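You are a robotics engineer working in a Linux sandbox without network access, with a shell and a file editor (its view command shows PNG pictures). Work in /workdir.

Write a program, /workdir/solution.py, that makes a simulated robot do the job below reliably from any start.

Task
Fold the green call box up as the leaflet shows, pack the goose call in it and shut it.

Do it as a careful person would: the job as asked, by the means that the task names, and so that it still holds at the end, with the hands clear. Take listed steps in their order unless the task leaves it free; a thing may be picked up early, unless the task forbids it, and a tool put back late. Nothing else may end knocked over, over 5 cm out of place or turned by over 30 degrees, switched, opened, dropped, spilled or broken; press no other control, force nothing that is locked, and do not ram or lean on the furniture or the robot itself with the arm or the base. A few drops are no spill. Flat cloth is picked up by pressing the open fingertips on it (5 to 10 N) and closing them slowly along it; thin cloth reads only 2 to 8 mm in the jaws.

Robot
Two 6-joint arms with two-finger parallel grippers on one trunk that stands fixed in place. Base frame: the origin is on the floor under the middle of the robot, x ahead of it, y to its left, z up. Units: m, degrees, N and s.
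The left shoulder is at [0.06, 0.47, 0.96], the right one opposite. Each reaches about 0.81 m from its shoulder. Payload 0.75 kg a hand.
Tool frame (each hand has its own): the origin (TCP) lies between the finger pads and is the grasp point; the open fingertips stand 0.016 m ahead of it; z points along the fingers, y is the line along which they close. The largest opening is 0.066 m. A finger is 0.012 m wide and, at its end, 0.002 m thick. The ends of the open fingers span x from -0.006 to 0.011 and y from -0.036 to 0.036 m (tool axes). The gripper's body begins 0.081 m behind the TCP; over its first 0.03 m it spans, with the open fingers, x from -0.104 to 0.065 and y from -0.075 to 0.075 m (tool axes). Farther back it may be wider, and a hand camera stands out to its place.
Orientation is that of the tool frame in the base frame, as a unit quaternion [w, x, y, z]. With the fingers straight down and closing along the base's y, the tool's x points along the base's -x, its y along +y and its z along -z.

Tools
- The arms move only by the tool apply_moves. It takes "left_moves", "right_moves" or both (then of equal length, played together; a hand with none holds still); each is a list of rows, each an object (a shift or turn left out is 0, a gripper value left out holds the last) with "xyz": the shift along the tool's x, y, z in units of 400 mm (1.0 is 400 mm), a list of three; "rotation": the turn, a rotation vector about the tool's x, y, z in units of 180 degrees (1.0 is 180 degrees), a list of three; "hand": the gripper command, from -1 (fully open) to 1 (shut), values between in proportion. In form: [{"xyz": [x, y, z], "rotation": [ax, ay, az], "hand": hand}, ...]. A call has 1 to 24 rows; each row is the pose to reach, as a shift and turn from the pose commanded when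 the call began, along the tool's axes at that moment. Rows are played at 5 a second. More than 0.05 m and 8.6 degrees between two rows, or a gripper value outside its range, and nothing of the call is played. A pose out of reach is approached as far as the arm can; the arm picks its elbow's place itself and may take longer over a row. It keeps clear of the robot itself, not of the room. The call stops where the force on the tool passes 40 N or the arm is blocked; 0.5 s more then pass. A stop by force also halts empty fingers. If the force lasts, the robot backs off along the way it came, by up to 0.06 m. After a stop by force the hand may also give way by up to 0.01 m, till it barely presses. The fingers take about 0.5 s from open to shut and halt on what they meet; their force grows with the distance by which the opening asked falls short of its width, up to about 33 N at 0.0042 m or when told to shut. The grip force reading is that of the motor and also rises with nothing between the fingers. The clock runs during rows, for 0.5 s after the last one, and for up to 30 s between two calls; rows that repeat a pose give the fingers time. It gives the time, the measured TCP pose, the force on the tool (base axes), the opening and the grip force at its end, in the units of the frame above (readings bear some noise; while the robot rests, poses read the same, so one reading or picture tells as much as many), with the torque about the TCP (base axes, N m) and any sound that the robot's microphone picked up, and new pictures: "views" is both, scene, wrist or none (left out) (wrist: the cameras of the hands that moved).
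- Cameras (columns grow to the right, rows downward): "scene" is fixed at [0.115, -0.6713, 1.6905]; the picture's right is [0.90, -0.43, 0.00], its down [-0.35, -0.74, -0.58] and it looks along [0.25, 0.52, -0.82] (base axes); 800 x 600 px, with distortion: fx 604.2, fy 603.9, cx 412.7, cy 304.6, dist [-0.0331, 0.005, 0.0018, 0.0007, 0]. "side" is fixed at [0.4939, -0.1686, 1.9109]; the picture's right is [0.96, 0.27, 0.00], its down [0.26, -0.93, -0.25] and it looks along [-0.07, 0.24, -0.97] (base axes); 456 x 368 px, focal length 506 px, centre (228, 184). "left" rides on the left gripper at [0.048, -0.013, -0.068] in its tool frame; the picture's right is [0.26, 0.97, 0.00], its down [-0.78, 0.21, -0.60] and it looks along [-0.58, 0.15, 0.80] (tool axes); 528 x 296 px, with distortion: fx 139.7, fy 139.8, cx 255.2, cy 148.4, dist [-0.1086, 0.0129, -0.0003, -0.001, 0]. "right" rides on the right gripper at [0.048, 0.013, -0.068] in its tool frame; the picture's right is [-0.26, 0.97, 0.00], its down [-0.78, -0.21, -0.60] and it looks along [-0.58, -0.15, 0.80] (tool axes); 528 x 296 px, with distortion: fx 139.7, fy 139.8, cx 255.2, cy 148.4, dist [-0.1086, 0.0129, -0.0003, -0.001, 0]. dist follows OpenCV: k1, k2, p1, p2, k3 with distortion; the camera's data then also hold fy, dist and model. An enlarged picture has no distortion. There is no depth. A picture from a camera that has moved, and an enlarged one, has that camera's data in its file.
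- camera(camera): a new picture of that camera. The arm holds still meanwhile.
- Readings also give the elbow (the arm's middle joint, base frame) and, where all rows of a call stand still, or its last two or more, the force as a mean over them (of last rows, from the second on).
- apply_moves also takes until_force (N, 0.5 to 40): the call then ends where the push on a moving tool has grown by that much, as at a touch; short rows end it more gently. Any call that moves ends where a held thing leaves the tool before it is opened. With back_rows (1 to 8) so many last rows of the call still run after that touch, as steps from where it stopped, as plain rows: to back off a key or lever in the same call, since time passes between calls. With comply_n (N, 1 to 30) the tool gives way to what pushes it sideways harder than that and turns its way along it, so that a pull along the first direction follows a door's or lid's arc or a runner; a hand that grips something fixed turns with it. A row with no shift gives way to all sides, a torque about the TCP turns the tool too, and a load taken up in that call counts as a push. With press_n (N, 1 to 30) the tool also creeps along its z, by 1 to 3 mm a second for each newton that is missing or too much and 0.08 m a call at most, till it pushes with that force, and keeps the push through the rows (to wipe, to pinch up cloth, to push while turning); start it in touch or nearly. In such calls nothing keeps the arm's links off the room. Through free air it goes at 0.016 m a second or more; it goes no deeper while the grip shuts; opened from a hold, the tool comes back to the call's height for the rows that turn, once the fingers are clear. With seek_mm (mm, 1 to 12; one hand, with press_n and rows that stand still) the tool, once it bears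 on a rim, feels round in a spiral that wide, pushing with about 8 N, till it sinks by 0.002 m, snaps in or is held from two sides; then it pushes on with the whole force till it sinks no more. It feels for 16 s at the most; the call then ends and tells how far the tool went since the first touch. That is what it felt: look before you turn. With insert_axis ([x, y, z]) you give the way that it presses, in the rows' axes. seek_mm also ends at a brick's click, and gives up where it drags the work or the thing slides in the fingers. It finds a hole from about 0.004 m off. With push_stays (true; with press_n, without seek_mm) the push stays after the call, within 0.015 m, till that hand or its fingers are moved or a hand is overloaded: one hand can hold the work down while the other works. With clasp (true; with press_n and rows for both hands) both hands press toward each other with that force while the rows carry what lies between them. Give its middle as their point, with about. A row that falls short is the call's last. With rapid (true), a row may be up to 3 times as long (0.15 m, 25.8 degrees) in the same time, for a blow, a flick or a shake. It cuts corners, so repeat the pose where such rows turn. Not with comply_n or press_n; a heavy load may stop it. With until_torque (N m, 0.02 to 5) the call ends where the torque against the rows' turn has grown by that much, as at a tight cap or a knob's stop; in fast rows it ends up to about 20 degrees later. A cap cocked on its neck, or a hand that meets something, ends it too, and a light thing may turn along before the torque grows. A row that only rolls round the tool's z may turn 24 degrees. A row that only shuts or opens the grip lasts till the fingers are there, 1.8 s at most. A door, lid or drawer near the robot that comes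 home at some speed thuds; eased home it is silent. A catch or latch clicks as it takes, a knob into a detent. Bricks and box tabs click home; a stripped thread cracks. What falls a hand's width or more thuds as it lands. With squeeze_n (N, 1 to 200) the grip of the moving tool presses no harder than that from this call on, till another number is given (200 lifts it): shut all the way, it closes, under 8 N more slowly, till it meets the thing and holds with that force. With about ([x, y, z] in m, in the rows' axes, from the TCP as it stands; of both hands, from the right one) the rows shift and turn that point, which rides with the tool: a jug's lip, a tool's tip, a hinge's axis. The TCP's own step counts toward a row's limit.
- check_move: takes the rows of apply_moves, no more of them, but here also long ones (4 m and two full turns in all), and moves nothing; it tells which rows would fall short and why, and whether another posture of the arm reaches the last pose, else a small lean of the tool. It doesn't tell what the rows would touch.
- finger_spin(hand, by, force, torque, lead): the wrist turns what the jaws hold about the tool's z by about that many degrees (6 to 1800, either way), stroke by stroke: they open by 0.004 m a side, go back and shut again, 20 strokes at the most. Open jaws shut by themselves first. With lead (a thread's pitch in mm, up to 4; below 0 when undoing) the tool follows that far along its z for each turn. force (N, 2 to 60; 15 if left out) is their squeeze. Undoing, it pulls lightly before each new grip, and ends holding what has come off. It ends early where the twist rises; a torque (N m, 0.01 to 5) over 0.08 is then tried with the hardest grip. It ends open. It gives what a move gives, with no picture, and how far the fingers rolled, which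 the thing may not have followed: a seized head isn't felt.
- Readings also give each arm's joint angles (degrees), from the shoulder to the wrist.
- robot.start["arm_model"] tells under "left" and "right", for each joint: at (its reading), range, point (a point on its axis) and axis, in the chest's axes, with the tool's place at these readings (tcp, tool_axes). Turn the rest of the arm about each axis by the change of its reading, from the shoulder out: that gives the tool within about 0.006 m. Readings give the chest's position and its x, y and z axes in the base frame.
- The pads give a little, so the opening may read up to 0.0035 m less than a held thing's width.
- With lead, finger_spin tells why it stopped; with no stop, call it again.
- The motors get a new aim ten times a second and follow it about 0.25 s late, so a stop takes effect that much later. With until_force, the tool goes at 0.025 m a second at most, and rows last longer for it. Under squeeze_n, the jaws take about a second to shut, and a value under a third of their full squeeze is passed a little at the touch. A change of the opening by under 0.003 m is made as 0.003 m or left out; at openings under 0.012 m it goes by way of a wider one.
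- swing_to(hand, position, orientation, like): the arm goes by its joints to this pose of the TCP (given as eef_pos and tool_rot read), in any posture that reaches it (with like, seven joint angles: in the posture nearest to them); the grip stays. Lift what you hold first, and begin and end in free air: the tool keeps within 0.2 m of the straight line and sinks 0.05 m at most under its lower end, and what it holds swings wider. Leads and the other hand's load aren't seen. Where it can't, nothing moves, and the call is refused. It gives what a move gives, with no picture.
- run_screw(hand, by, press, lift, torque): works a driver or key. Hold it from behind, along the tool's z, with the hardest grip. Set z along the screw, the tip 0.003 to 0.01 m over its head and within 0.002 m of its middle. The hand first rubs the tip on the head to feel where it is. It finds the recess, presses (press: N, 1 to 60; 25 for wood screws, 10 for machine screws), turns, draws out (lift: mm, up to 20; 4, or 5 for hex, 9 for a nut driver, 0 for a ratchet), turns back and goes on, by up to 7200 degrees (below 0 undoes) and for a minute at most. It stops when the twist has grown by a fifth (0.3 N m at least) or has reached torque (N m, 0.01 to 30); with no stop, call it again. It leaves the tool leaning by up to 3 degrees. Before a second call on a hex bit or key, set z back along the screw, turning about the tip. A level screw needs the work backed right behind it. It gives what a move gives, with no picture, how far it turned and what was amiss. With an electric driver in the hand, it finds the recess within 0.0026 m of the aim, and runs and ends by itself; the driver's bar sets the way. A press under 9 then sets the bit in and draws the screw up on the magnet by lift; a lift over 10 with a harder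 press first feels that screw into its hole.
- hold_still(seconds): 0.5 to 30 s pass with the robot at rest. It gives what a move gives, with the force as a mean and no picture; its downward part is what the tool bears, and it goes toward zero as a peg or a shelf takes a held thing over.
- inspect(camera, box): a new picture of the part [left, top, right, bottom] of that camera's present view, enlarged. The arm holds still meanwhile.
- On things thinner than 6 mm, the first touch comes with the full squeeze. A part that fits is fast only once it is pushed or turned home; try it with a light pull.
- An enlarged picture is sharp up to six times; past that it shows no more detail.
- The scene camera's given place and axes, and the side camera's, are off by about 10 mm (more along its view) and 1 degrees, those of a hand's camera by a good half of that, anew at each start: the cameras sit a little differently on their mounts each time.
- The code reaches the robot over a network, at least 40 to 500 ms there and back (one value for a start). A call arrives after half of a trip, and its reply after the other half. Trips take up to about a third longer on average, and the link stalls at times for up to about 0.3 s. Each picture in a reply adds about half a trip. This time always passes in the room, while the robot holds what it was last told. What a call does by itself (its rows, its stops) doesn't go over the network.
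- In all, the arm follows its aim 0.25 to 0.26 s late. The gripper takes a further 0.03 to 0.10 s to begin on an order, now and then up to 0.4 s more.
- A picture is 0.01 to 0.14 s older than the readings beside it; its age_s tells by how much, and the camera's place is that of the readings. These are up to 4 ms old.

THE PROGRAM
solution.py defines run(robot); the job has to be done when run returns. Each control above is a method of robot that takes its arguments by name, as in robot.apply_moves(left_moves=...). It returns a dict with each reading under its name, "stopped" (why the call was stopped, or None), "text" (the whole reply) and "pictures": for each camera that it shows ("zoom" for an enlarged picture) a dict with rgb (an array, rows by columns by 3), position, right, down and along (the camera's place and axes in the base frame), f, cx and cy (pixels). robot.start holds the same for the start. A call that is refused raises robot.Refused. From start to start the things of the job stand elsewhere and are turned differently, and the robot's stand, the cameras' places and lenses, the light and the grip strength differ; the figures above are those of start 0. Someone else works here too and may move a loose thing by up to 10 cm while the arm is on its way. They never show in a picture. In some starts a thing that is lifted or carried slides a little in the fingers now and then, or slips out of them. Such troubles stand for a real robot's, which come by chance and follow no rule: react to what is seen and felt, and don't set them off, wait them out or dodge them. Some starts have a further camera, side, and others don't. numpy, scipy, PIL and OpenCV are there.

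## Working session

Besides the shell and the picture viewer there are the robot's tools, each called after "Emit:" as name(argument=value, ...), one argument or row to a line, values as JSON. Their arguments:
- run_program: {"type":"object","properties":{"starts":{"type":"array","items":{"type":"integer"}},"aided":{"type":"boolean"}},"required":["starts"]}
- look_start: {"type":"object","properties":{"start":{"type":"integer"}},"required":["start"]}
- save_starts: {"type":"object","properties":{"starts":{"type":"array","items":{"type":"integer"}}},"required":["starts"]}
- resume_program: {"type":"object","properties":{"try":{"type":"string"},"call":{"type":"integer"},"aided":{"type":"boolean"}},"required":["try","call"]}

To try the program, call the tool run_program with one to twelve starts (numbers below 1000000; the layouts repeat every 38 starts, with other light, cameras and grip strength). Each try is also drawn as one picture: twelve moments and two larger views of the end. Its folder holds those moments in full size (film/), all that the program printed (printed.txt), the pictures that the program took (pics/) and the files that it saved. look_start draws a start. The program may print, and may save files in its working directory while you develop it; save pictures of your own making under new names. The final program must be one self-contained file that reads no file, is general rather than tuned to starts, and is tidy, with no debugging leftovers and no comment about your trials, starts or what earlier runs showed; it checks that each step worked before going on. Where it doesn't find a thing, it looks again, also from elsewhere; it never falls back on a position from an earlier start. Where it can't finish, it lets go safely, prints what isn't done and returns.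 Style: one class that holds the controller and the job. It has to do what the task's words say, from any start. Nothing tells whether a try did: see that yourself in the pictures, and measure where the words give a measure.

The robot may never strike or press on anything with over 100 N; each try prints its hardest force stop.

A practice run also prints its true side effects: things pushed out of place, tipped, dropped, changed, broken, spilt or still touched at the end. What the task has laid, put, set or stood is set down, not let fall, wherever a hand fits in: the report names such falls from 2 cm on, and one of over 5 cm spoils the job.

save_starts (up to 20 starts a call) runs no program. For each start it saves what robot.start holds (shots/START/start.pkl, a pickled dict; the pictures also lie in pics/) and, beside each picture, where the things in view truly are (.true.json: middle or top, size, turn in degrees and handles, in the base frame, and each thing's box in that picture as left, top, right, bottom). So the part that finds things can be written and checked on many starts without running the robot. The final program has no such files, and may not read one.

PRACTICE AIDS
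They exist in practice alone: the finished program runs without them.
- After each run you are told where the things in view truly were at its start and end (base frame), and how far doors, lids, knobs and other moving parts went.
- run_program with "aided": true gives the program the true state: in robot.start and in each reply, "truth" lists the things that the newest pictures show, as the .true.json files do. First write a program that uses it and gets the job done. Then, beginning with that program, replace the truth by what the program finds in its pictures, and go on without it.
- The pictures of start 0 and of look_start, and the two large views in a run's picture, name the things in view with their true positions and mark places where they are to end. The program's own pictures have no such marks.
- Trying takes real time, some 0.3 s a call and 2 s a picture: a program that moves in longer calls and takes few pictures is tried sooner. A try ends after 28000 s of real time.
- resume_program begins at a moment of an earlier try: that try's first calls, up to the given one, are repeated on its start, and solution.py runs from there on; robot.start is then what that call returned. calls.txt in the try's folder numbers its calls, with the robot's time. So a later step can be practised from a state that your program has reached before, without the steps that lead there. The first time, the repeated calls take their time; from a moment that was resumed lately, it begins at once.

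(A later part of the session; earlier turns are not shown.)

View /tmp/t.png

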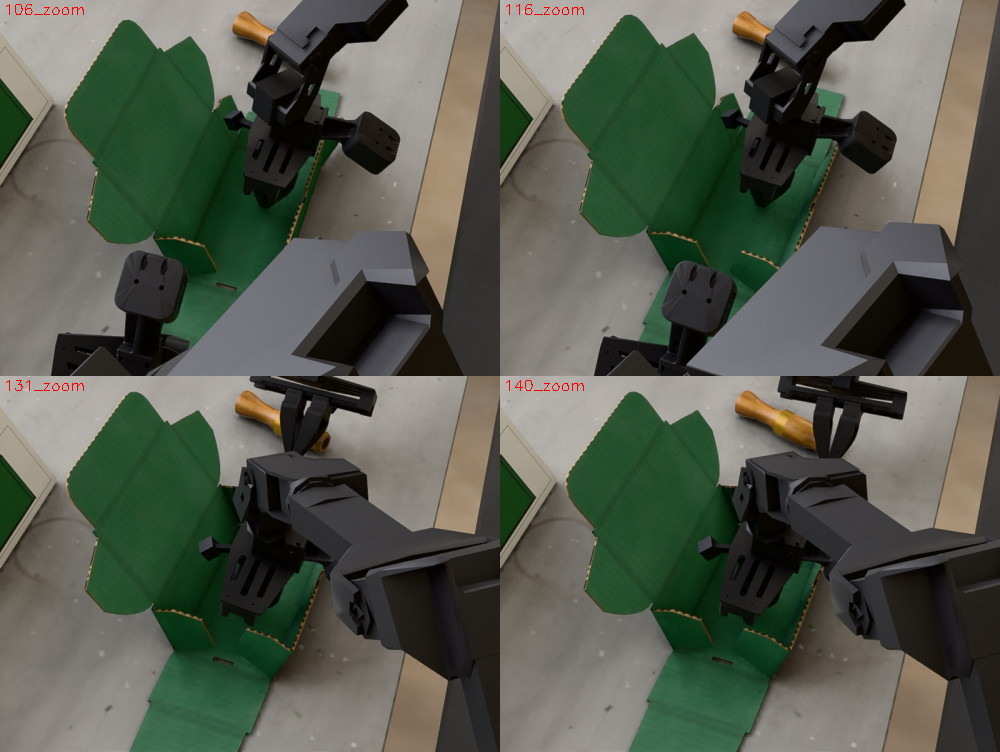

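```bash
cd /workdir && ls && wc -l src/* dev/*.py && cat src/a_head.py src/b_card.py
```

```text
dev
out
pics
runs
shots
solution.py
src
start0
  139 src/a_head.py
   28 src/b_card.py
  144 src/c_ctl.py
  142 src/e_fold.py
   49 src/f_sides.py
   20 dev/cal1.py
   33 dev/cal2.py
  136 dev/ctl.py
   35 dev/dbg.py
   12 dev/deck.py
   58 dev/dry.py
   17 dev/e1.py
   26 dev/e2.py
   28 dev/e3.py
   21 dev/e4.py
   22 dev/e5.py
   19 dev/e6.py
   20 dev/e7.py
   11 dev/e8.py
   17 dev/fr1.py
   24 dev/geo.py
   50 dev/hook.py
   14 dev/jl.py
   38 dev/kin.py
   15 dev/lay.py
   15 dev/lay2.py
  114 dev/lib0.py
    9 dev/mk.py
   18 dev/mont.py
   21 dev/rect.py
   15 dev/rect2.py
   24 dev/s1.py
   46 dev/s2.py
   36 dev/s3.py
   13 dev/s4.py
   21 dev/s5.py
   21 dev/s6.py
   15 dev/sil.py
   35 dev/stiff.py
   17 dev/stiff2.py
   12 dev/tile.py
   64 dev/vis0.py
 1614 total
"""Fold the green call box, pack the goose call in it and shut it.

Lengths are in mm, angles in degrees, forces in N. The box frame has its origin on the table under the middle of the
base, u toward the lid, v to the left and w up. Hand poses in it are written for the left hand and mirrored for the
right, so that a positive v always means the hand's own side.
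"""
from collections import namedtuple

import cv2
import numpy as np
from scipy.ndimage import map_coordinates
from scipy.optimize import least_squares
from scipy.spatial.transform import Rotation

HANDS = ('left', 'right')
SIDE = {'left': 1, 'right': -1}
OTHER = {'left': 'right', 'right': 'left'}
OPEN = 66.0

# The arm: shoulder, links, joint limits and joint stiffness (N m per radian).
SHOULDER = {h: np.array([60.0, 470.0 * SIDE[h], 960.0]) for h in HANDS}
UPPER_ARM, FOREARM, WRIST = np.array([59.55, 0.0, 300.0]), 300.0, 199.7
TOOL_AT_ZERO = np.array([[0, 0, 1.0], [0, 1, 0], [-1, 0, 0]])
LIMITS = np.array([[-175, -104, 2, -175, -105, -175], [175, 70, 178, 175, 126, 175]])
STIFFNESS = np.array([80.0, 210.0, 250.0, 70.0, 170.0, 50.0])
# How far a joint rests from its aim after moving up (first row) or down; shoulder and elbow per N m of weight.
TRAIL = np.array([[-0.1, 0.02, 0.02, -0.3, -0.4, -0.25], [0.12, 0.225, 0.3, 0.3, 0.1, 0.25]])
DOWN = np.diag([-1.0, 1.0, -1.0])

Pose = namedtuple('Pose', 'p R gap push')


class Trouble(Exception):
    """A step of the job could not be done."""


def cosd(a):
    return np.cos(np.radians(a))


def sind(a):
    return np.sin(np.radians(a))


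def unit(v):
    return np.asarray(v, float) / np.linalg.norm(v)


def wrap(a, period=360):
    return (a + period / 2) % period - period / 2


def rx(a):
    return np.array([[1, 0, 0], [0, cosd(a), -sind(a)], [0, sind(a), cosd(a)]])


def ry(a):
    return np.array([[cosd(a), 0, sind(a)], [0, 1, 0], [-sind(a), 0, cosd(a)]])


def rz(a):
    return np.array([[cosd(a), -sind(a), 0], [sind(a), cosd(a), 0], [0, 0, 1]])


def turn_by(vector):
    return Rotation.from_rotvec(vector, degrees=True).as_matrix()


def turn_of(R):
    return Rotation.from_matrix(R).as_rotvec(degrees=True)


def aim(roll=0, out=0, back=0):
    """A tool pointing down, rolled about the vertical, leant out to its own side and then back toward the lid."""
    return ry(back) @ rx(-out) @ rz(roll) @ DOWN


def blend(a, b, t):
    return Pose(a.p + t * (b.p - a.p), a.R @ turn_by(t * turn_of(a.R.T @ b.R)), a.gap + t * (b.gap - a.gap),
                a.push + t * (b.push - a.push))


def linkage(hand, q):
    """The TCP, the tool's axes, and a point on and the direction of every joint axis."""
    s, shoulder = -SIDE[hand], SHOULDER[hand]
    upper = rz(s * q[0]) @ ry(q[1])
    fore = upper @ ry(q[2] - 90)
    tool = fore @ rx(s * q[3]) @ ry(q[4])
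    elbow = shoulder + upper @ UPPER_ARM
    wrist = elbow + FOREARM * fore[:, 0]
    points = np.array([shoulder, shoulder, elbow, wrist, wrist, wrist])
    axes = np.array([[0, 0, s], upper[:, 1], upper[:, 1], s * fore[:, 0], tool[:, 1], s * tool[:, 0]])
    return wrist + WRIST * tool[:, 0], tool @ rx(s * q[5]) @ TOOL_AT_ZERO, points, axes


def forward(hand, q):
    return linkage(hand, q)[:2]


def jacobian(hand, q):
    """The TCP's shift per radian of each joint."""
    p, _, points, axes = linkage(hand, q)
    return np.cross(axes, p - points).T


def inverse(hand, p, R, near):
    """The joint angles nearest to `near` that reach a pose with the elbow up, or None."""
    s, length = -SIDE[hand], np.linalg.norm(UPPER_ARM)
    wrist = p - WRIST * R[:, 2] - SHOULDER[hand]
    waist, out, far = np.degrees(np.arctan2(wrist[1], wrist[0])), np.hypot(*wrist[:2]), np.linalg.norm(wrist)
    if not 100 < far < length + FOREARM - 0.1:
        return None
    rise = np.degrees(np.arctan2(wrist[2], out) + np.arccos((length**2 + far**2 - FOREARM**2) / (2 * length * far)))
    shoulder = 90 - rise - np.degrees(np.arctan2(UPPER_ARM[0], UPPER_ARM[2]))
    dip = np.degrees(np.arctan2(length * sind(rise) - wrist[2], out - length * cosd(rise)))
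    M = (rz(waist) @ ry(dip)).T @ R @ TOOL_AT_ZERO.T
    found = []
    for g in (1, -1):
        last = [s * np.arctan2(g * M[1, 0], -g * M[2, 0]), g * np.arccos(np.clip(M[0, 0], -1, 1)),
                s * np.arctan2(g * M[0, 1], g * M[0, 2])]
        found.append(near + wrap(np.r_[s * waist, shoulder, dip - shoulder + 90, np.degrees(last)] - near))
    return min(found, key=lambda q: np.abs(q - near).sum())


def trail(hand, q, way):
    """How far the joints come to rest from their aim, given the way (+1, -1 or 0) each has last moved."""
    p, R, (shoulder, _, elbow, wrist, *_), _ = linkage(hand, q)
    out = unit(np.r_[(wrist - shoulder)[:2], 0])
    masses = [(0.8, shoulder + 0.7 * (elbow - shoulder)), (0.32, elbow + 0.35 * (wrist - elbow)),
              (0.41, elbow + 0.88 * (wrist - elbow)), (0.12, wrist + 50 * R[:, 2]), (0.85, p + R @ [-18, 0, -95])]
    load = np.ones(6)
    load[1] = 0.00981 * sum(m * (x - shoulder) @ out for m, x in masses)
    load[2] = 0.00981 * sum(m * (x - elbow) @ out for m, x in masses[1:])
    return load * (TRAIL[0] + TRAIL[1] + way * (TRAIL[0] - TRAIL[1])) / 2


def strain(hand, q, push):
    """How far the joints' aims must lead for the tool to push with a force."""
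    return np.degrees(jacobian(hand, q).T @ push / 1000 / STIFFNESS)


# The blank: the left half of its outline, and places where a fingertip can press on it.
OUTLINE = np.array([(-112, 0), (-112, 95), (-110, 95), (-108.5, 117), (-95.5, 141.8), (-52.6, 141.8), (-52.6, 159.3),
                    (-48.3, 159.3), (-45.6, 224.3), (45.6, 224.3), (48.3, 159.3), (52.6, 159.3), (52.6, 141.8),
                    (95.5, 141.8), (108.5, 117), (112, 90), (120.5, 104), (128, 115), (141, 127), (156.5, 138.3),
                    (187, 138.3), (204.5, 87), (212, 82), (244, 82), (260, 75), (266, 60), (266, 0)])
OUTLINE = np.vstack([OUTLINE, OUTLINE[::-1] * [1, -1]])
PINS = [(u, s * v) for u, v in ((80, 115), (-80, 115), (20, 135), (15, 190), (170, 110), (175, 65), (238, 45),
                                (-85, 65), (80, 65)) for s in (1, -1)]
DECK = 250  # the fingertips keep this far ahead of the robot
FRONT, BACK, WALL, LID, FLAP = -1, 1, 61.0, 99.5, 54.0


def moment(angle):
    """The moment (N mm) of a long crease that is bent this far for the first time."""
    return 480 * np.radians(min(angle, 14 + 0.43 * (angle - 14)))


def along(end, angle):
    """The direction up the front or back wall, and its inward normal, when it is folded by an angle."""
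    return np.array([end * cosd(angle), 0, sind(angle)]), np.array([-end * sind(angle), 0, cosd(angle)])


def on_wall(end, radius, angle, v=0.0):
    """A place on the outer face of the front or back wall."""
    up, inward = along(end, angle)
    return [end * 51.5, v, 1.5] + radius * up - 1.5 * inward
```

```bash
cd /workdir && cat src/c_ctl.py src/e_fold.py src/f_sides.py
```

```text
class BoxPacker:
    """The controller of both arms and the job."""

    def __init__(self, robot):
        self.robot = robot
        self.reply = robot.start
        self.offset = {h: np.zeros(6) for h in HANDS}
        self.way = {h: np.zeros(6) for h in HANDS}
        self.command = {h: self.reading(h) for h in HANDS}
        self.goal = {h: Pose(*self.reading(h), OPEN, np.zeros(3)) for h in HANDS}
        self.origin, self.yaw = None, 0.0

    # ---------------------------------------------------------------- the arms

    def call(self, name, **arguments):
        reply = getattr(self.robot, name)(**arguments)
        if 'left_eef_pos' in reply:
            self.reply = reply
        return reply

    def reading(self, hand):
        w, *xyz = self.reply[hand + '_tool_rot']
        return 1000 * np.array(self.reply[hand + '_eef_pos']), Rotation.from_quat(xyz + [w]).as_matrix()

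    def joints(self, hand):
        """The six joint readings, refined by the finer reading of the TCP."""
        q = np.delete(np.array(self.reply[hand + '_joint angles'], float), 2)
        J = np.radians(jacobian(hand, q))
        return q + J.T @ np.linalg.solve(J @ J.T + 2 * np.eye(3), self.reading(hand)[0] - forward(hand, q)[0])

    def pose(self, hand):
        """Where the tool truly is, as far as the calibration tells."""
        return Pose(*forward(hand, self.joints(hand) + self.offset[hand]), self.goal[hand].gap, np.zeros(3))

    def gap(self, hand):
        return 1000 * self.reply[hand + '_finger_gap']

    def move(self, step=45, turn=8, firm=False, **arguments):
        """Lead one hand or both through lists of poses, in rows of at most `step` and `turn`; False if stopped."""
        routes = {h: arguments.pop(h) for h in HANDS if h in arguments}
        paths = {h: [self.goal[h]] for h in routes}
        for i in range(max(map(len, routes.values()))):
            legs = {h: (paths[h][-1], route[min(i, len(route) - 1)]) for h, route in routes.items()}
            size = max(max(np.linalg.norm(b.p - a.p) / step, np.linalg.norm(turn_of(a.R.T @ b.R)) / turn)
                       for a, b in legs.values())
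            count = max(1, int(np.ceil(size - 1e-6)))
            for h, (a, b) in legs.items():
                paths[h] += [blend(a, b, (k + 1) / count) for k in range(count)]
        return self.play({h: self.aims(h, path, firm) for h, path in paths.items()}, **arguments)

    def aims(self, hand, path, firm=False):
        """For each pose after the first, the pose to command so that the soft joints get there.

        With `firm` the push is a least value: the elbow's friction is always taken to work against it.
        """
        q, way, held, rows = self.joints(hand), self.way[hand], None, []
        for pose in path:
            q = inverse(hand, pose.p, pose.R, q + self.offset[hand])
            if q is None:
                raise Trouble('the %s arm cannot reach its work' % hand)
            q = q - self.offset[hand]
            lead = strain(hand, q, pose.push)
            target = q + lead
            if held is None:
                held = target
                continue
            moved = np.abs(target - held) > 0.06
            way, held = np.where(moved, np.sign(target - held), way), np.where(moved, target, held)
            if firm and abs(lead[2]) > 0.1:
                way[2] = np.sign(lead[2])
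            rows.append((Pose(*forward(hand, target - trail(hand, q, way)), pose.gap, pose.push), pose, way))
        return rows

    def play(self, rows, **options):
        """Send rows of (command, goal, way), split to the size and number that a call takes."""
        steps = {h: [] for h in rows}
        last = {h: Pose(*self.command[h], self.goal[h].gap, np.zeros(3)) for h in rows}
        for row in zip(*rows.values()):
            size = max(max(np.linalg.norm(r[0].p - last[h].p) / 49.5,
                           np.linalg.norm(turn_of(last[h].R.T @ r[0].R)) / 8.55) for h, r in zip(rows, row))
            count = max(1, int(np.ceil(size)))
            for h, r in zip(rows, row):
                steps[h] += [(blend(last[h], r[0], (k + 1) / count), r[1], r[2]) for k in range(count)]
                last[h] = r[0]
        total = max(map(len, steps.values()))
        for first in range(0, total, 24):
            moves = {}
            for h in steps:
                part, (p, R) = steps[h][first:first + 24], self.command[h]
                moves[h + '_moves'] = [dict(xyz=(R.T @ (c.p - p) / 400).tolist(),
                                            rotation=(turn_of(R.T @ c.R) / 180).tolist(),
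                                            hand=float(np.clip(1 - 2 * c.gap / OPEN, -1, 1))) for c, _, _ in part]
                self.command[h], self.goal[h], self.way[h] = part[-1][0][:2], part[-1][1], part[-1][2]
            reply = self.call('apply_moves', **moves, **options)
            if reply['stopped'] or 'out of reach' in reply['text']:
                for h in HANDS if reply['stopped'] else steps:
                    self.command[h], self.goal[h], self.way[h] = self.reading(h), self.pose(h), np.zeros(6)
                return False
        return True

    def travel(self, **poses):
        """Take hands through free air by their joints, to the posture with the wrist bent downward."""
        ends = {h: inverse(h, pose.p, pose.R, np.array([45, 30, 100, 0, 120, 0.0])) for h, pose in poses.items()}
        if any(q is None for q in ends.values()):
            raise Trouble('an arm cannot reach its work')
        starts = {h: self.joints(h) + self.offset[h] for h in poses}
        count = 1
        while True:
            paths = {h: [Pose(*forward(h, starts[h] + k / count * (ends[h] - starts[h])), pose.gap, np.zeros(3))
                         for k in range(count + 1)] for h, pose in poses.items()}
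            size = max(max(np.linalg.norm(b.p - a.p) / 47, np.linalg.norm(turn_of(a.R.T @ b.R)) / 8.3,
                           np.abs(ends[h] - starts[h]).max() / count / 12)
                       for h, path in paths.items() for a, b in zip(path, path[1:]))
            if size <= 1:
                return self.play({h: self.aims(h, path) for h, path in paths.items()})
            count = max(count + 1, int(count * size))

    def take_over(self, hand):
        """Make the pose that the hand reads its commanded pose, from which all rows count."""
        self.command[hand] = self.reading(hand)
        self.call('swing_to', hand=hand, position=list(self.reply[hand + '_eef_pos']),
                  orientation=list(self.reply[hand + '_tool_rot']))
        self.goal[hand], self.way[hand] = self.pose(hand), np.zeros(6)

    def wait(self, seconds):
        self.call('hold_still', seconds=seconds)

    def tip(self, hand, point, R, gap=0.0, finger=0, push=(0, 0, 0), depth=0.0):
        """The pose that puts a fingertip (+1 or -1 along the tool's y, 0 between them) at a point of the box frame.

        With `depth` the place that far up the fingers goes there instead.
        """
        mirror = np.diag([1.0, SIDE[hand], 1.0])
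        axes = rz(self.yaw) @ mirror
        tcp = np.asarray(point, float) - R @ [2.5, finger * gap / 2, 16 - depth]
        return Pose(self.origin + axes @ tcp, axes @ R @ mirror, float(gap), axes @ np.asarray(push, float))

    def shifted(self, hand, by, gap=None):
        """The hand's goal, moved in the box frame and with no push."""
        goal = self.goal[hand]
        by = rz(self.yaw) @ np.multiply(by, [1, SIDE[hand], 1])
        return Pose(goal.p + by, goal.R, goal.gap if gap is None else gap, np.zeros(3))

    # ---------------------------------------------------------------- turning the flat blank

    def pin(self, hand, origin, yaw, place, height, push=(0, 0, 0)):
        """The shut fingertips over a place of the blank, when that lies at this origin and yaw."""
        p = origin + rz(yaw) @ [*place, height]
        R = ry(np.clip((340 - p[0]) / 10, -15, 10)) @ rx(-18 * SIDE[hand]) @ DOWN
        return Pose(p - R @ [2.5, 0, 16], R, 0.0, np.asarray(push, float))

    def drag(self, origin, yaw):
        """Slide the blank toward an origin and yaw under one fingertip of each hand, as far as one stroke goes."""
        def extent(angle):
            return (OUTLINE @ rz(angle)[0, :2]).max()

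        limit = max(560, self.origin[0] + extent(self.yaw) - 20)
        path = [(self.origin, self.yaw)]
        for t in np.linspace(0, 1, 21)[1:]:
            o, a = self.origin + t * (origin - self.origin), self.yaw + t * (yaw - self.yaw)
            path.append((np.r_[max(min(o[0], limit - extent(a)), min(path[-1][0][0] + 15, 270)), o[1:]], a))

        def strokes(hand, place):
            for i, (o, a) in enumerate(path):
                pose = self.pin(hand, o, a, place, 3)
                wrist = pose.p - WRIST * pose.R[:, 2] - SHOULDER[hand]
                if pose.p[0] < DECK or not 250 < np.linalg.norm(wrist) < 575:
                    return i
            return len(path)

        def merit(pair):
            count = min(reach[h][place] for h, place in zip(HANDS, pair))
            apart = [rz(a)[:2, :2] @ np.subtract(*pair) for _, a in path[:count]]
            count = next((i for i, d in enumerate(apart) if d[1] < 60 or np.hypot(*d) < 220), count)
            return count, np.hypot(*np.subtract(*pair))

        reach = {h: {place: strokes(h, place) for place in PINS} for h in HANDS}
        pair = max(((a, b) for a in PINS for b in PINS), key=merit)
        path, places = path[:merit(pair)[0]], dict(zip(HANDS, pair))
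        if len(path) < 2:
            raise Trouble('the blank lies where the hands cannot turn it')
        self.travel(**{h: self.pin(h, *path[0], places[h], 70) for h in HANDS})
        self.move(**{h: [self.pin(h, *path[0], places[h], 12)] for h in HANDS})
        routes = {}
        for h in HANDS:
            track = [self.pin(h, *stage, places[h], 3, (0, 0, -8)) for stage in path]
            routes[h] = [blend(self.goal[h], track[0], 0.7), track[0], track[0]]
            for a, b in zip(track, track[1:]):
                routes[h].append(b._replace(push=b.push + 3.5 * unit(b.p - a.p + 1e-9)))
            routes[h] += [track[-1], self.pin(h, *path[-1], places[h], 15), self.pin(h, *path[-1], places[h], 80)]
        self.move(step=25, **routes)
        self.origin, self.yaw = path[-1]

    # ---------------------------------------------------------------- the front and back walls

    def blade(self, end, point, gap, lean=45, push=(0, 0, 0)):
        """The lower fingertip of the hand that works at this end of the box, leaning away from it."""
        return self.tip('left' if end == BACK else 'right', point, aim(-90 * end, 0, lean * end), gap, 1, push)

    def miss(self, hand):
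        """How far the hand stands from its goal, in the box frame."""
        return rz(self.yaw).T @ (self.pose(hand).p - self.goal[hand].p) * [1, SIDE[hand], 1]

    def get_under(self, end, length, force, v=0.0):
        """Bring the lower fingertip under the card's edge at one end of the flat blank.

        The fingertip is too blunt to slide under, so it first raises the edge by friction until a crease takes a set.
        """
        hand, out = 'left' if end == BACK else 'right', np.array([end, 0, 0])
        edge = on_wall(end, length, 0, v) + [0, 0, 1.6]

        def touch(gone, inward=0, down=0, up=0):
            return self.blade(end, edge + gone * out + [0, 0, up], OPEN, 53, [-end * inward, 0, -down])

        self.move(**{hand: [touch(12, up=8)]})
        for attempt in range(8):
            self.move(step=3, **{hand: [touch(8, 0, 3), touch(8, 0, 3), touch(-3, 2, 3), touch(-3, 2, 3)]})
            push = force * (1 + attempt % 3 / 6)
            route = [touch(0, f, down) for f, down in ((push / 2, 7), (push, 7), (push, 4), (push, 2))]
            for a in np.r_[np.array([0, 1.5, 3]) * WALL / length, 5:33:3]:
                up, inward = along(end, a)
                place = on_wall(end, length - a * (length - WALL) / 800, a, v) + 1.6 * inward
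                route.append(self.blade(end, place, OPEN, 53, inward * moment(a) / length - push * up))
            self.move(firm=True, step=12, **{hand: route})
            self.move(**{hand: [self.shifted(hand, 12 * out), touch(12, up=12)]})
            self.move(step=4, **{hand: [touch(9), touch(-8, 0, 0), touch(-8, 0, 0)]})
            if end * self.miss(hand)[0] < 4:
                return
        raise Trouble('no fingertip gets under the blank')

    def bend(self, end, angle, radius, gap=0, lean=50, v=22, share=1.0):
        return self.blade(end, on_wall(end, radius, angle, -end * v), gap, lean,
                          along(end, angle)[1] * share * moment(angle) / radius)

    def holder(self, end, height, force=0):
        """Both fingertips of the hand that works at this end, spread over the middle of the base."""
        return self.tip('left' if end == BACK else 'right', (5 * end, -22 * end, height), aim(0, 0, 35 * end), 60,
                        push=(0, 0, -force))

    def loosen_flap(self):
        self.travel(left=self.blade(BACK, (280, 0, 70), OPEN, 53), right=self.holder(FRONT, 70))
        self.move(right=[self.holder(FRONT, 15)])
        self.move(step=4, right=[self.holder(FRONT, 6, 12)])
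        self.get_under(BACK, WALL + LID + FLAP, 4)
        self.move(left=[self.blade(BACK, (282, 0, 5), OPEN, 53), self.blade(BACK, (282, 0, 90), OPEN, 53)],
                  right=[self.holder(FRONT, 12), self.holder(FRONT, 90)])

    def fold_front(self):
        self.travel(right=self.blade(FRONT, (-135, 22, 70), OPEN, 53))
        self.travel(left=self.holder(BACK, 70))
        self.move(left=[self.holder(BACK, 15)])
        self.move(step=4, left=[self.holder(BACK, 6, 12)])
        self.get_under(FRONT, WALL - 0.5, 13, 22)
        self.mark('under')
        route = [self.blade(FRONT, on_wall(FRONT, WALL, a, 22) + [9, 0, -7.5], 55 - a / 3, 55 - a / 3,
                            along(FRONT, a)[1] * moment(a) / WALL) for a in (15, 23, 31)]
        self.move(right=route)
        for angles in ((40, 50, 60), (70, 80, 90), (100, 110, 120), (128, 134, 140)):
            self.move(right=[self.bend(FRONT, a, 44, 25, min(40 + a / 10, 52)) for a in angles])
        self.move(right=[self.bend(FRONT, 140, 44, 0, 52)], left=[self.holder(BACK, 12), self.shifted('left', (60, 0, 90))])

    def fold_back(self):
        def lid(a):
            up, inward = along(BACK, 1.66 * a)
            return self.blade(BACK, on_wall(BACK, WALL, a) + 92 * up, OPEN, 45, inward * moment(a) / 150)

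        self.travel(left=self.blade(BACK, (285, 0, 70), OPEN))
        self.move(step=15, left=[self.blade(BACK, (u, 0, w), OPEN) for u, w in ((285, 12), (280, 2.5))])
        self.move(step=8, left=[self.blade(BACK, (254, 0, 2.5), OPEN)])
        self.move(left=[self.blade(BACK, (238, 0, 60), OPEN), lid(25)], step=15)
        self.move(left=[lid(a) for a in range(32, 65, 8)], step=15)
        self.move(left=[lid(a) for a in (52, 40, 30)] + [self.blade(BACK, (235, 0, 150), OPEN),
                        self.blade(BACK, (240, -22, 100), 0, 50), self.blade(BACK, (235, -22, 25), 0, 50)], step=25)
        self.mark('lid')
        self.move(left=[self.blade(BACK, (110, -22, 25), 0, 50)], step=15)
        for angles in ((50, 60, 70), (80, 90, 100), (110, 120), (128, 135, 142)):
            self.move(left=[self.bend(BACK, a, 53) for a in angles])
        self.snap()
        self.mark('both')
        self.wait(15); self.wait(15)
        angles = range(135, 60, -10)
        self.move(left=[self.bend(BACK, a, 53, share=max(0, a - 90) / 60) for a in angles],
                  right=[self.bend(FRONT, a, 44, 0, 52, share=max(0, a - 90) / 60) for a in angles])
        self.move(left=[self.shifted('left', (60, 0, 20))], right=[self.shifted('right', (-40, 0, 40))])

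    # ---------------------------------------------------------------- the ears and the side walls

    def pinch(self, height, gap, v=30):
        """The right hand astride the front wall."""
        return self.tip('right', (-51.5, v, height), aim(90), gap)

    def turn_box(self, origin, yaw):
        """Take the box by its front wall and slide it to a new place."""
        self.travel(right=self.pinch(100, 44))
        self.move(step=15, right=[self.pinch(28, 44), self.pinch(28, 0), self.pinch(28, 0)])
        (first, start), route = (self.origin, self.yaw), []
        for t in np.linspace(0, 1, 17)[1:]:
            self.origin, self.yaw = first + t**2 * (origin - first), start + t * (yaw - start)
            route.append(self.pinch(28, 0))
        self.move(right=route)
        self.move(step=15, right=[self.pinch(28, 0), self.pinch(28, 30), self.pinch(100, 30)])

    def press_base(self, hand, v=15):
        """Hold the box down with the shut fingertips on its base."""
        def stick(height, force=0):
            return self.tip(hand, (-5, v, height), aim(180, 5, -5), push=(0, 0, -force))

        self.travel(**{hand: stick(110)})
        self.move(step=25, **{hand: [stick(14)]})
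        self.move(step=4, **{hand: [stick(3, 12)]})

    def fold_ear(self, hand, end):
        def stick(angle, share=1.0, clear=0):
            up, inward = np.array([-end * sind(angle), cosd(angle), 0]), np.array([-end * cosd(angle), -sind(angle), 0])
            R = rz(end * 14 * max(0, angle - 60) / 95) @ aim(-90, 52)
            return self.tip(hand, [end * 53, 95, 15] + 32 * up - (3.5 + clear) * inward, R,
                            push=inward * share * 0.28 * moment(max(angle, 0)) / 32)

        start = stick(-25, clear=12)
        self.move(**{hand: [start._replace(p=start.p + rz(self.yaw) @ [0, 45 * SIDE[hand], 10]), start]})
        for angles in ((0, 20, 40, 60), (80, 100, 120), (135, 147, 156)):
            self.move(step=8, **{hand: [stick(a) for a in angles]})
        self.wait(10)
        self.move(step=8, **{hand: [stick(a, max(0, a - 90) / 70) for a in (140, 120, 100, 80)]})
        self.move(**{hand: [self.shifted(hand, (0, 75, 12))]})

    def fold_ears(self, hand):
        self.travel(**{hand: self.tip(hand, (70, 190, 80), aim(-90, 52))})
        self.press_base(OTHER[hand])
        for end in (BACK, FRONT):
            self.fold_ear(hand, end)
            self.snap()
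        self.move(**{hand: [self.shifted(hand, (0, 0, 90))], OTHER[hand]: [self.shifted(OTHER[hand], (0, 0, 110))]})
```

```bash
cd /workdir && cat dev/hook.py dev/mk.py dev/dry.py dev/o.sh dev/s3.py dev/s4.py
```

```text
# ------------------------------------------------------------------ development harness
import pickle, time, base64, zlib
_out=open('out.txt','w')
def say(*a): print(*a,file=_out,flush=True)
def fmt(v,k=0): return '['+' '.join('%.*f'%(k,x) for x in v)+']'
SHORT={'front wall':'F','back wall':'B','lid':'Lid','tuck flap':'T'}
for _a in('left','right'):
    for _n,_k in(('front ear','fe'),('back ear','be'),('outer wall','o'),('wall top','t'),('inner wall','i'),('lid wing','w')): SHORT[_a+' '+_n]=_a[0].upper()+_k
def truth_of(r): return {t['name']:t for t in r.get('truth',[])}
class Dev(BoxPacker):
    SKIP=('robot','reply','log','marks','shown')
    def __init__(s,robot):
        super().__init__(robot); s.n=0; s.fing={}; s.log=[]; s.marks={}; s.shown={}; s.cams={k:{a:(b if a!='rgb' else b.shape) for a,b in v.items()} for k,v in robot.start.get('pictures',{}).items()}
        if STATE: s.__dict__.update(pickle.loads(zlib.decompress(base64.b64decode(STATE)))); s.goal={h:Pose(*g) for h,g in s.goal.items()}
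    def mark(s,name):
        d={k:v for k,v in s.__dict__.items() if k not in s.SKIP}; d['goal']={h:tuple(g) for h,g in s.goal.items()}
        s.marks[name]=(s.n,pickle.dumps(d)); pickle.dump(s.marks,open('marks.pkl','wb')); say('==',name,'call',s.n,'t=%.0f'%s.reply['time'])
    def local(s,h):
        P=s.pose(h); return rz(s.yaw).T@(P.p+P.R@[2.5,s.fing.get(h,0)*s.goal[h].gap/2,16]-s.origin)*[1,SIDE[h],1]
    def call(s,name,**k):
        r=super().call(name,**k); s.n+=1
        s.log.append((s.n,name,{a:b for a,b in k.items() if not a.endswith('moves')},{a:b for a,b in r.items() if a!='pictures'},dict(s.command),{h:tuple(g) for h,g in s.goal.items()}))
        if name in('apply_moves','hold_still','swing_to'):
            o='#%d'%s.n
            for h in HANDS:
                if h+'_moves' in k and s.origin is not None:
                    P=s.pose(h); g=s.goal[h]; e=rz(s.yaw).T@(P.p-g.p)*[1,SIDE[h],1]
                    o+=' %s%s e%s'%(h[0].upper(),fmt(s.local(h)),fmt(e))
                    if g.gap<12: o+=' g%.1f'%s.gap(h)
                    if np.linalg.norm(r[h+'_wrist_force'])>FMIN: o+=' F'+fmt(rz(s.yaw).T@r[h+'_wrist_force']*[1,SIDE[h],1])
            T=truth_of(r); now={SHORT[n[15:]]:round(t['now']) for n,t in sorted(T.items()) if 'now' in t}
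            b=T.get('green call box')
            if b: now['box']=(*[round(1000*x) for x in b['centre']],round(b['yaw']+90))+((b['tilt'],) if b['tilt'] else ())
            o+=' |'+''.join(' %s=%s'%(a,str(v).replace(' ','')) for a,v in now.items() if s.shown.get(a,0)!=v); s.shown.update(now)
            extra=[l for l in r['text'].split('\n') if any(w in l for w in('sound','heard','reach','clear of','stopped','short'))]
            say(o,*[l[:170] for l in extra])
        return r
    def tip(s,hand,point,R,gap=0.,finger=0,*a,**k):
        s.fing[hand]=finger*SIDE[hand]; return super().tip(hand,point,R,gap,finger,*a,**k)
    def true_box(s):
        b=truth_of(s.reply)['green call box']; s.origin=np.array([1000*b['centre'][0],1000*b['centre'][1],740.]); s.yaw=b['yaw']+90
    def snap(s,cam='scene',size=520,at=(0,0,50)):
        if DRY: return
        c=s.cams[cam]; d=(s.origin+at)/1000-c['position']; z=d@c['along']
        u=c['cx']+c['f']*(d@c['right'])/z; v=c['cy']+c['f']*(d@c['down'])/z; w=c['f']*size/z/2000
        H,W=c['rgb'][:2]; hh=w*H/W; u=np.clip(u,w,W-w); v=np.clip(v,hh,H-hh)
        return s.call('inspect',camera=cam,box=[int(u-w),int(v-hh),int(u+w),int(v+hh)])
    def done(s): pickle.dump(s.log,open('log.pkl','wb'))
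DRY=False; FMIN=20
import sys,pickle,base64,zlib,glob
# mk.py exp.py [run mark]: solution.py = src + harness + experiment
src=''.join(open(f).read() for f in sorted(glob.glob('src/*.py')) if 'z_' not in f)+open('dev/hook.py').read()
state=None;mark=None
if len(sys.argv)>2:
    run=glob.glob('runs/'+sys.argv[2]+'*')[0]; mark=sys.argv[3]; n,d=pickle.load(open(run+'/marks.pkl','rb'))[mark]
    state=base64.b64encode(zlib.compress(d)).decode(); print('resume',run[5:],'call',n)
src+='STATE=%r\nMARK=%r\n'%(state,mark)
open('solution.py','w').write(src+open('dev/'+sys.argv[1]).read())
# dry run of solution.py on a kinematic stand-in: reach, joint limits, clearances to table, deck and the other hand
import sys,pickle,numpy as np,os
from scipy.spatial import cKDTree
start=pickle.load(open('shots/%s/start.pkl'%(sys.argv[1] if len(sys.argv)>1 else 8),'rb'))
import json; start['truth']=json.load(open('shots/%s/pics/000_scene.true.json'%(sys.argv[1] if len(sys.argv)>1 else 8)))['things']
src=open('solution.py').read(); os.makedirs('/tmp/dry',exist_ok=True); os.chdir('/tmp/dry'); G={}; exec(src,G); G['DRY']=True; G['say']=lambda *a:print(*a) if a[0]=='==' else None
globals().update({k:G[k] for k in 'forward inverse linkage turn_by Rotation LIMITS HANDS Dev'.split()})
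def boxpts(x,y,z,d=8):
    g=np.stack(np.meshgrid(*[np.linspace(a,b,max(2,int(abs(b-a)/d)+1)) for a,b in(x,y,z)]),-1).reshape(-1,3); return g
def hand_pts(h,gap):
    P=[boxpts((-20,20),(-75,75),(-70,-95)),boxpts((20,35),(-40,40),(-90,-95)),boxpts((-30,25),(-28,28),(-95,-165)),boxpts((-104,-60),(-22,22),(-92,-130)),boxpts((-60,-30),(-15,15),(-110,-130)),
       boxpts((45,65),np.array([-23,-3])*(1 if h=='left' else -1),(-68,-88)),boxpts((-35,35),(-35,35),(-165,-235),12)]
    F=[]
    for t in np.arange(8,88,6):
        w=min(6+.34*t,27); a=.09*t; b=min(2+.37*t,24)
        for s in(1,-1): F+=[[2.5+x,s*(gap/2+y),16-t] for x in(-w,0,w) for y in(a,b)]
    return np.vstack(P),np.array(F)
class Fake:
    class Refused(Exception): pass
    def __init__(s):
        s.start=start; s.t=0; s.n=0; s.q={h:np.delete(np.array(start[h+'_joint angles']),2) for h in HANDS}; s.gap={h:66. for h in HANDS}; s.dev=None
    def state(s):
        r=dict(stopped=None,text='',time=s.t,pictures={},truth=start['truth'])
        for h in HANDS:
            p,R=forward(h,s.q[h]); x=Rotation.from_matrix(R).as_quat()
            r.update({h+'_eef_pos':p/1000,h+'_tool_rot':[x[3],*x[:3]],h+'_joint angles':np.insert(s.q[h],2,0),h+'_finger_gap':max(s.gap[h],3)/1000,h+'_wrist_force':np.zeros(3),h+'_gripper_force':0})
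        return r
    def hold_still(s,seconds): s.t+=seconds; s.n+=1; return s.state()
    def camera(s,**k): s.n+=1; return s.state()
    inspect=swing_to=camera
    def apply_moves(s,**k):
        s.n+=1; rows={h:k[h+'_moves'] for h in HANDS if h+'_moves' in k}; base={h:forward(h,s.q[h]) for h in rows}; worst={}
        def note(key,v,lim):
            if v<lim: worst[key]=min(worst.get(key,1e9),v)
        N=len(next(iter(rows.values())))
        for i in range(N):
            for h in rows:
                r=rows[h][i]; p,R=base[h]; q=inverse(h,p+R@np.array(r['xyz'])*400,R@turn_by(np.array(r['rotation'])*180),s.q[h])
                if q is None: note(h+' unreachable',0,1); continue
                note(h+' jump',-np.abs(q-s.q[h]).max(),-20); s.q[h]=q; s.gap[h]=33*(1-r['hand'])
                m=np.minimum(q-LIMITS[0],LIMITS[1]-q); note('%s limit j%d'%(h,m.argmin()),m.min(),6); note(h+' singular',abs(q[4]),14)
            W={}
            for h in HANDS:
                q=s.q[h]+s.dev.offset[h]; p,R,pts,_=linkage(h,q); B,F=hand_pts(h,s.gap[h]); B=p+B@R.T; F=p+F@R.T; W[h]=np.vstack([B,F])
                if h in rows:
                    note(h+' table',B[:,2].min()-740,10); X=W[h]; note(h+' deck',np.maximum(X[:,0]-180,X[:,2]-835).min(),15)
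            note('hands',cKDTree(W['left']).query(W['right'],distance_upper_bound=40)[0].min(),22)
        s.t+=.2*N+.7
        if worst: print('  #%d'%s.dev.n,{a:round(float(b)) for a,b in worst.items()})
        return s.state()
f=Fake(); init=Dev.__init__
def init2(s,robot):
    init(s,robot); f.dev=s
    if G['STATE']:
        for h in HANDS: f.q[h]=inverse(h,*s.command[h],np.array([45,30,100,0,120,0.])); f.gap[h]=s.goal[h].gap
        s.reply=f.state()
Dev.__init__=init2; Dev.true_box=(lambda s,tb=Dev.true_box:tb(s) if s.origin is None else None)
G['run'](f); print('time %.0f calls %d'%(f.t,f.n))
#!/bin/bash
# show the newest run's log (from a mark on) and tile its zooms
d=$(ls -d runs/* | tail -1); echo $d; tail -n ${1:-200} $d/out.txt; grep -A12 Traceback $d/printed.txt
ls $d/pics/*zoom*.png >/dev/null 2>&1 && python3 dev/tile.py /tmp/t.png ${2:-2} ${3:-600} $d/pics/*zoom*.png
def wall(sign, r, a):
    n=np.array([-sign*sind(a),0,cosd(a)])
    return np.array([sign*(51.5+r*cosd(a)),0,1.5+r*sind(a)])-1.5*n, n
def moment(a): return .95*np.radians(min(a,14+.43*(a-14)))
def run(robot):
    global FMIN; FMIN=0
    c=Dev(robot)
    if not MARK:
        c.offset={'left':np.array([1.16,.55,-.64,-2.62,.07,.9]),'right':np.array([.42,.36,-.42,-1.25,-.12,-2.7])}
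        for h in HANDS: c.take_over(h)
        c.true_box()
        for i in range(3):
            if abs(c.yaw-95)<6: break
            c.drag(np.array([335,50,740.]),95)
            if not DRY: c.true_box()
        c.mark('turned')
    H=aim(0,0,35); V=np.array([0,22,0])
    hold=lambda w,f=0:c.tip('left',(-10,-22,w),H,60,push=(0,0,-f))
    for trial,(lean,Fr,top) in enumerate(((45,10,12),(45,15,12),(20,10,12),(20,15,12),(45,12,30))):
        R=aim(90,0,-lean)
        fin=lambda p,gap=50,push=(0,0,0):c.tip('right',p+V,R,gap,1,push)
        if trial==0:
            c.travel(left=hold(70),right=fin([-125,0,70]))
            c.move(left=[hold(12)],right=[fin([-125,0,10])])
            c.move(step=4,left=[hold(3,14)])
        else: c.move(right=[fin([-125,0,30]),fin([-125,0,10])])
        if not DRY: c.true_box()
        say('trial',lean,Fr)
        w=2*sind(lean)
        c.move(step=3,right=[fin([-120,0,w],push=(0,0,-2)),fin([-113,0,w],push=(2,0,-1)),fin([-112,0,w],push=(Fr/2,0,-2)),fin([-112,0,w],push=(Fr,0,-2))])
        P=[]
        for a in np.arange(0,top+1,3):
            p,n=wall(-1,60.5,a); P.append(fin(p+w*n,50,n*moment(a)/.06+Fr*np.array([cosd(a),0,-sind(a)])))
        c.move(right=P)
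        c.move(right=[c.shifted('right',(-10,0,0))])
    c.done()
def run(robot):
    global FMIN; FMIN=14
    c=Dev(robot)
    def look():
        if not DRY: c.true_box()
    def turn():
        c.travel(left=Pose(np.array([350,420,950.]),DOWN,0.,np.zeros(3))); look(); c.turn_box(np.array([385,0,740.]),0)
    steps=[('loose',c.loosen_flap),('front',c.fold_front),('walls',c.fold_back),('faced',turn),
      ('earsL',lambda:(look(),c.fold_ears('left'))),('earsR',lambda:(look(),c.fold_ears('right')))]
    names=['turned']+[n for n,_ in steps]
    for n,f in steps[names.index(MARK):]:
        f(); c.mark(n)
    c.done()
```

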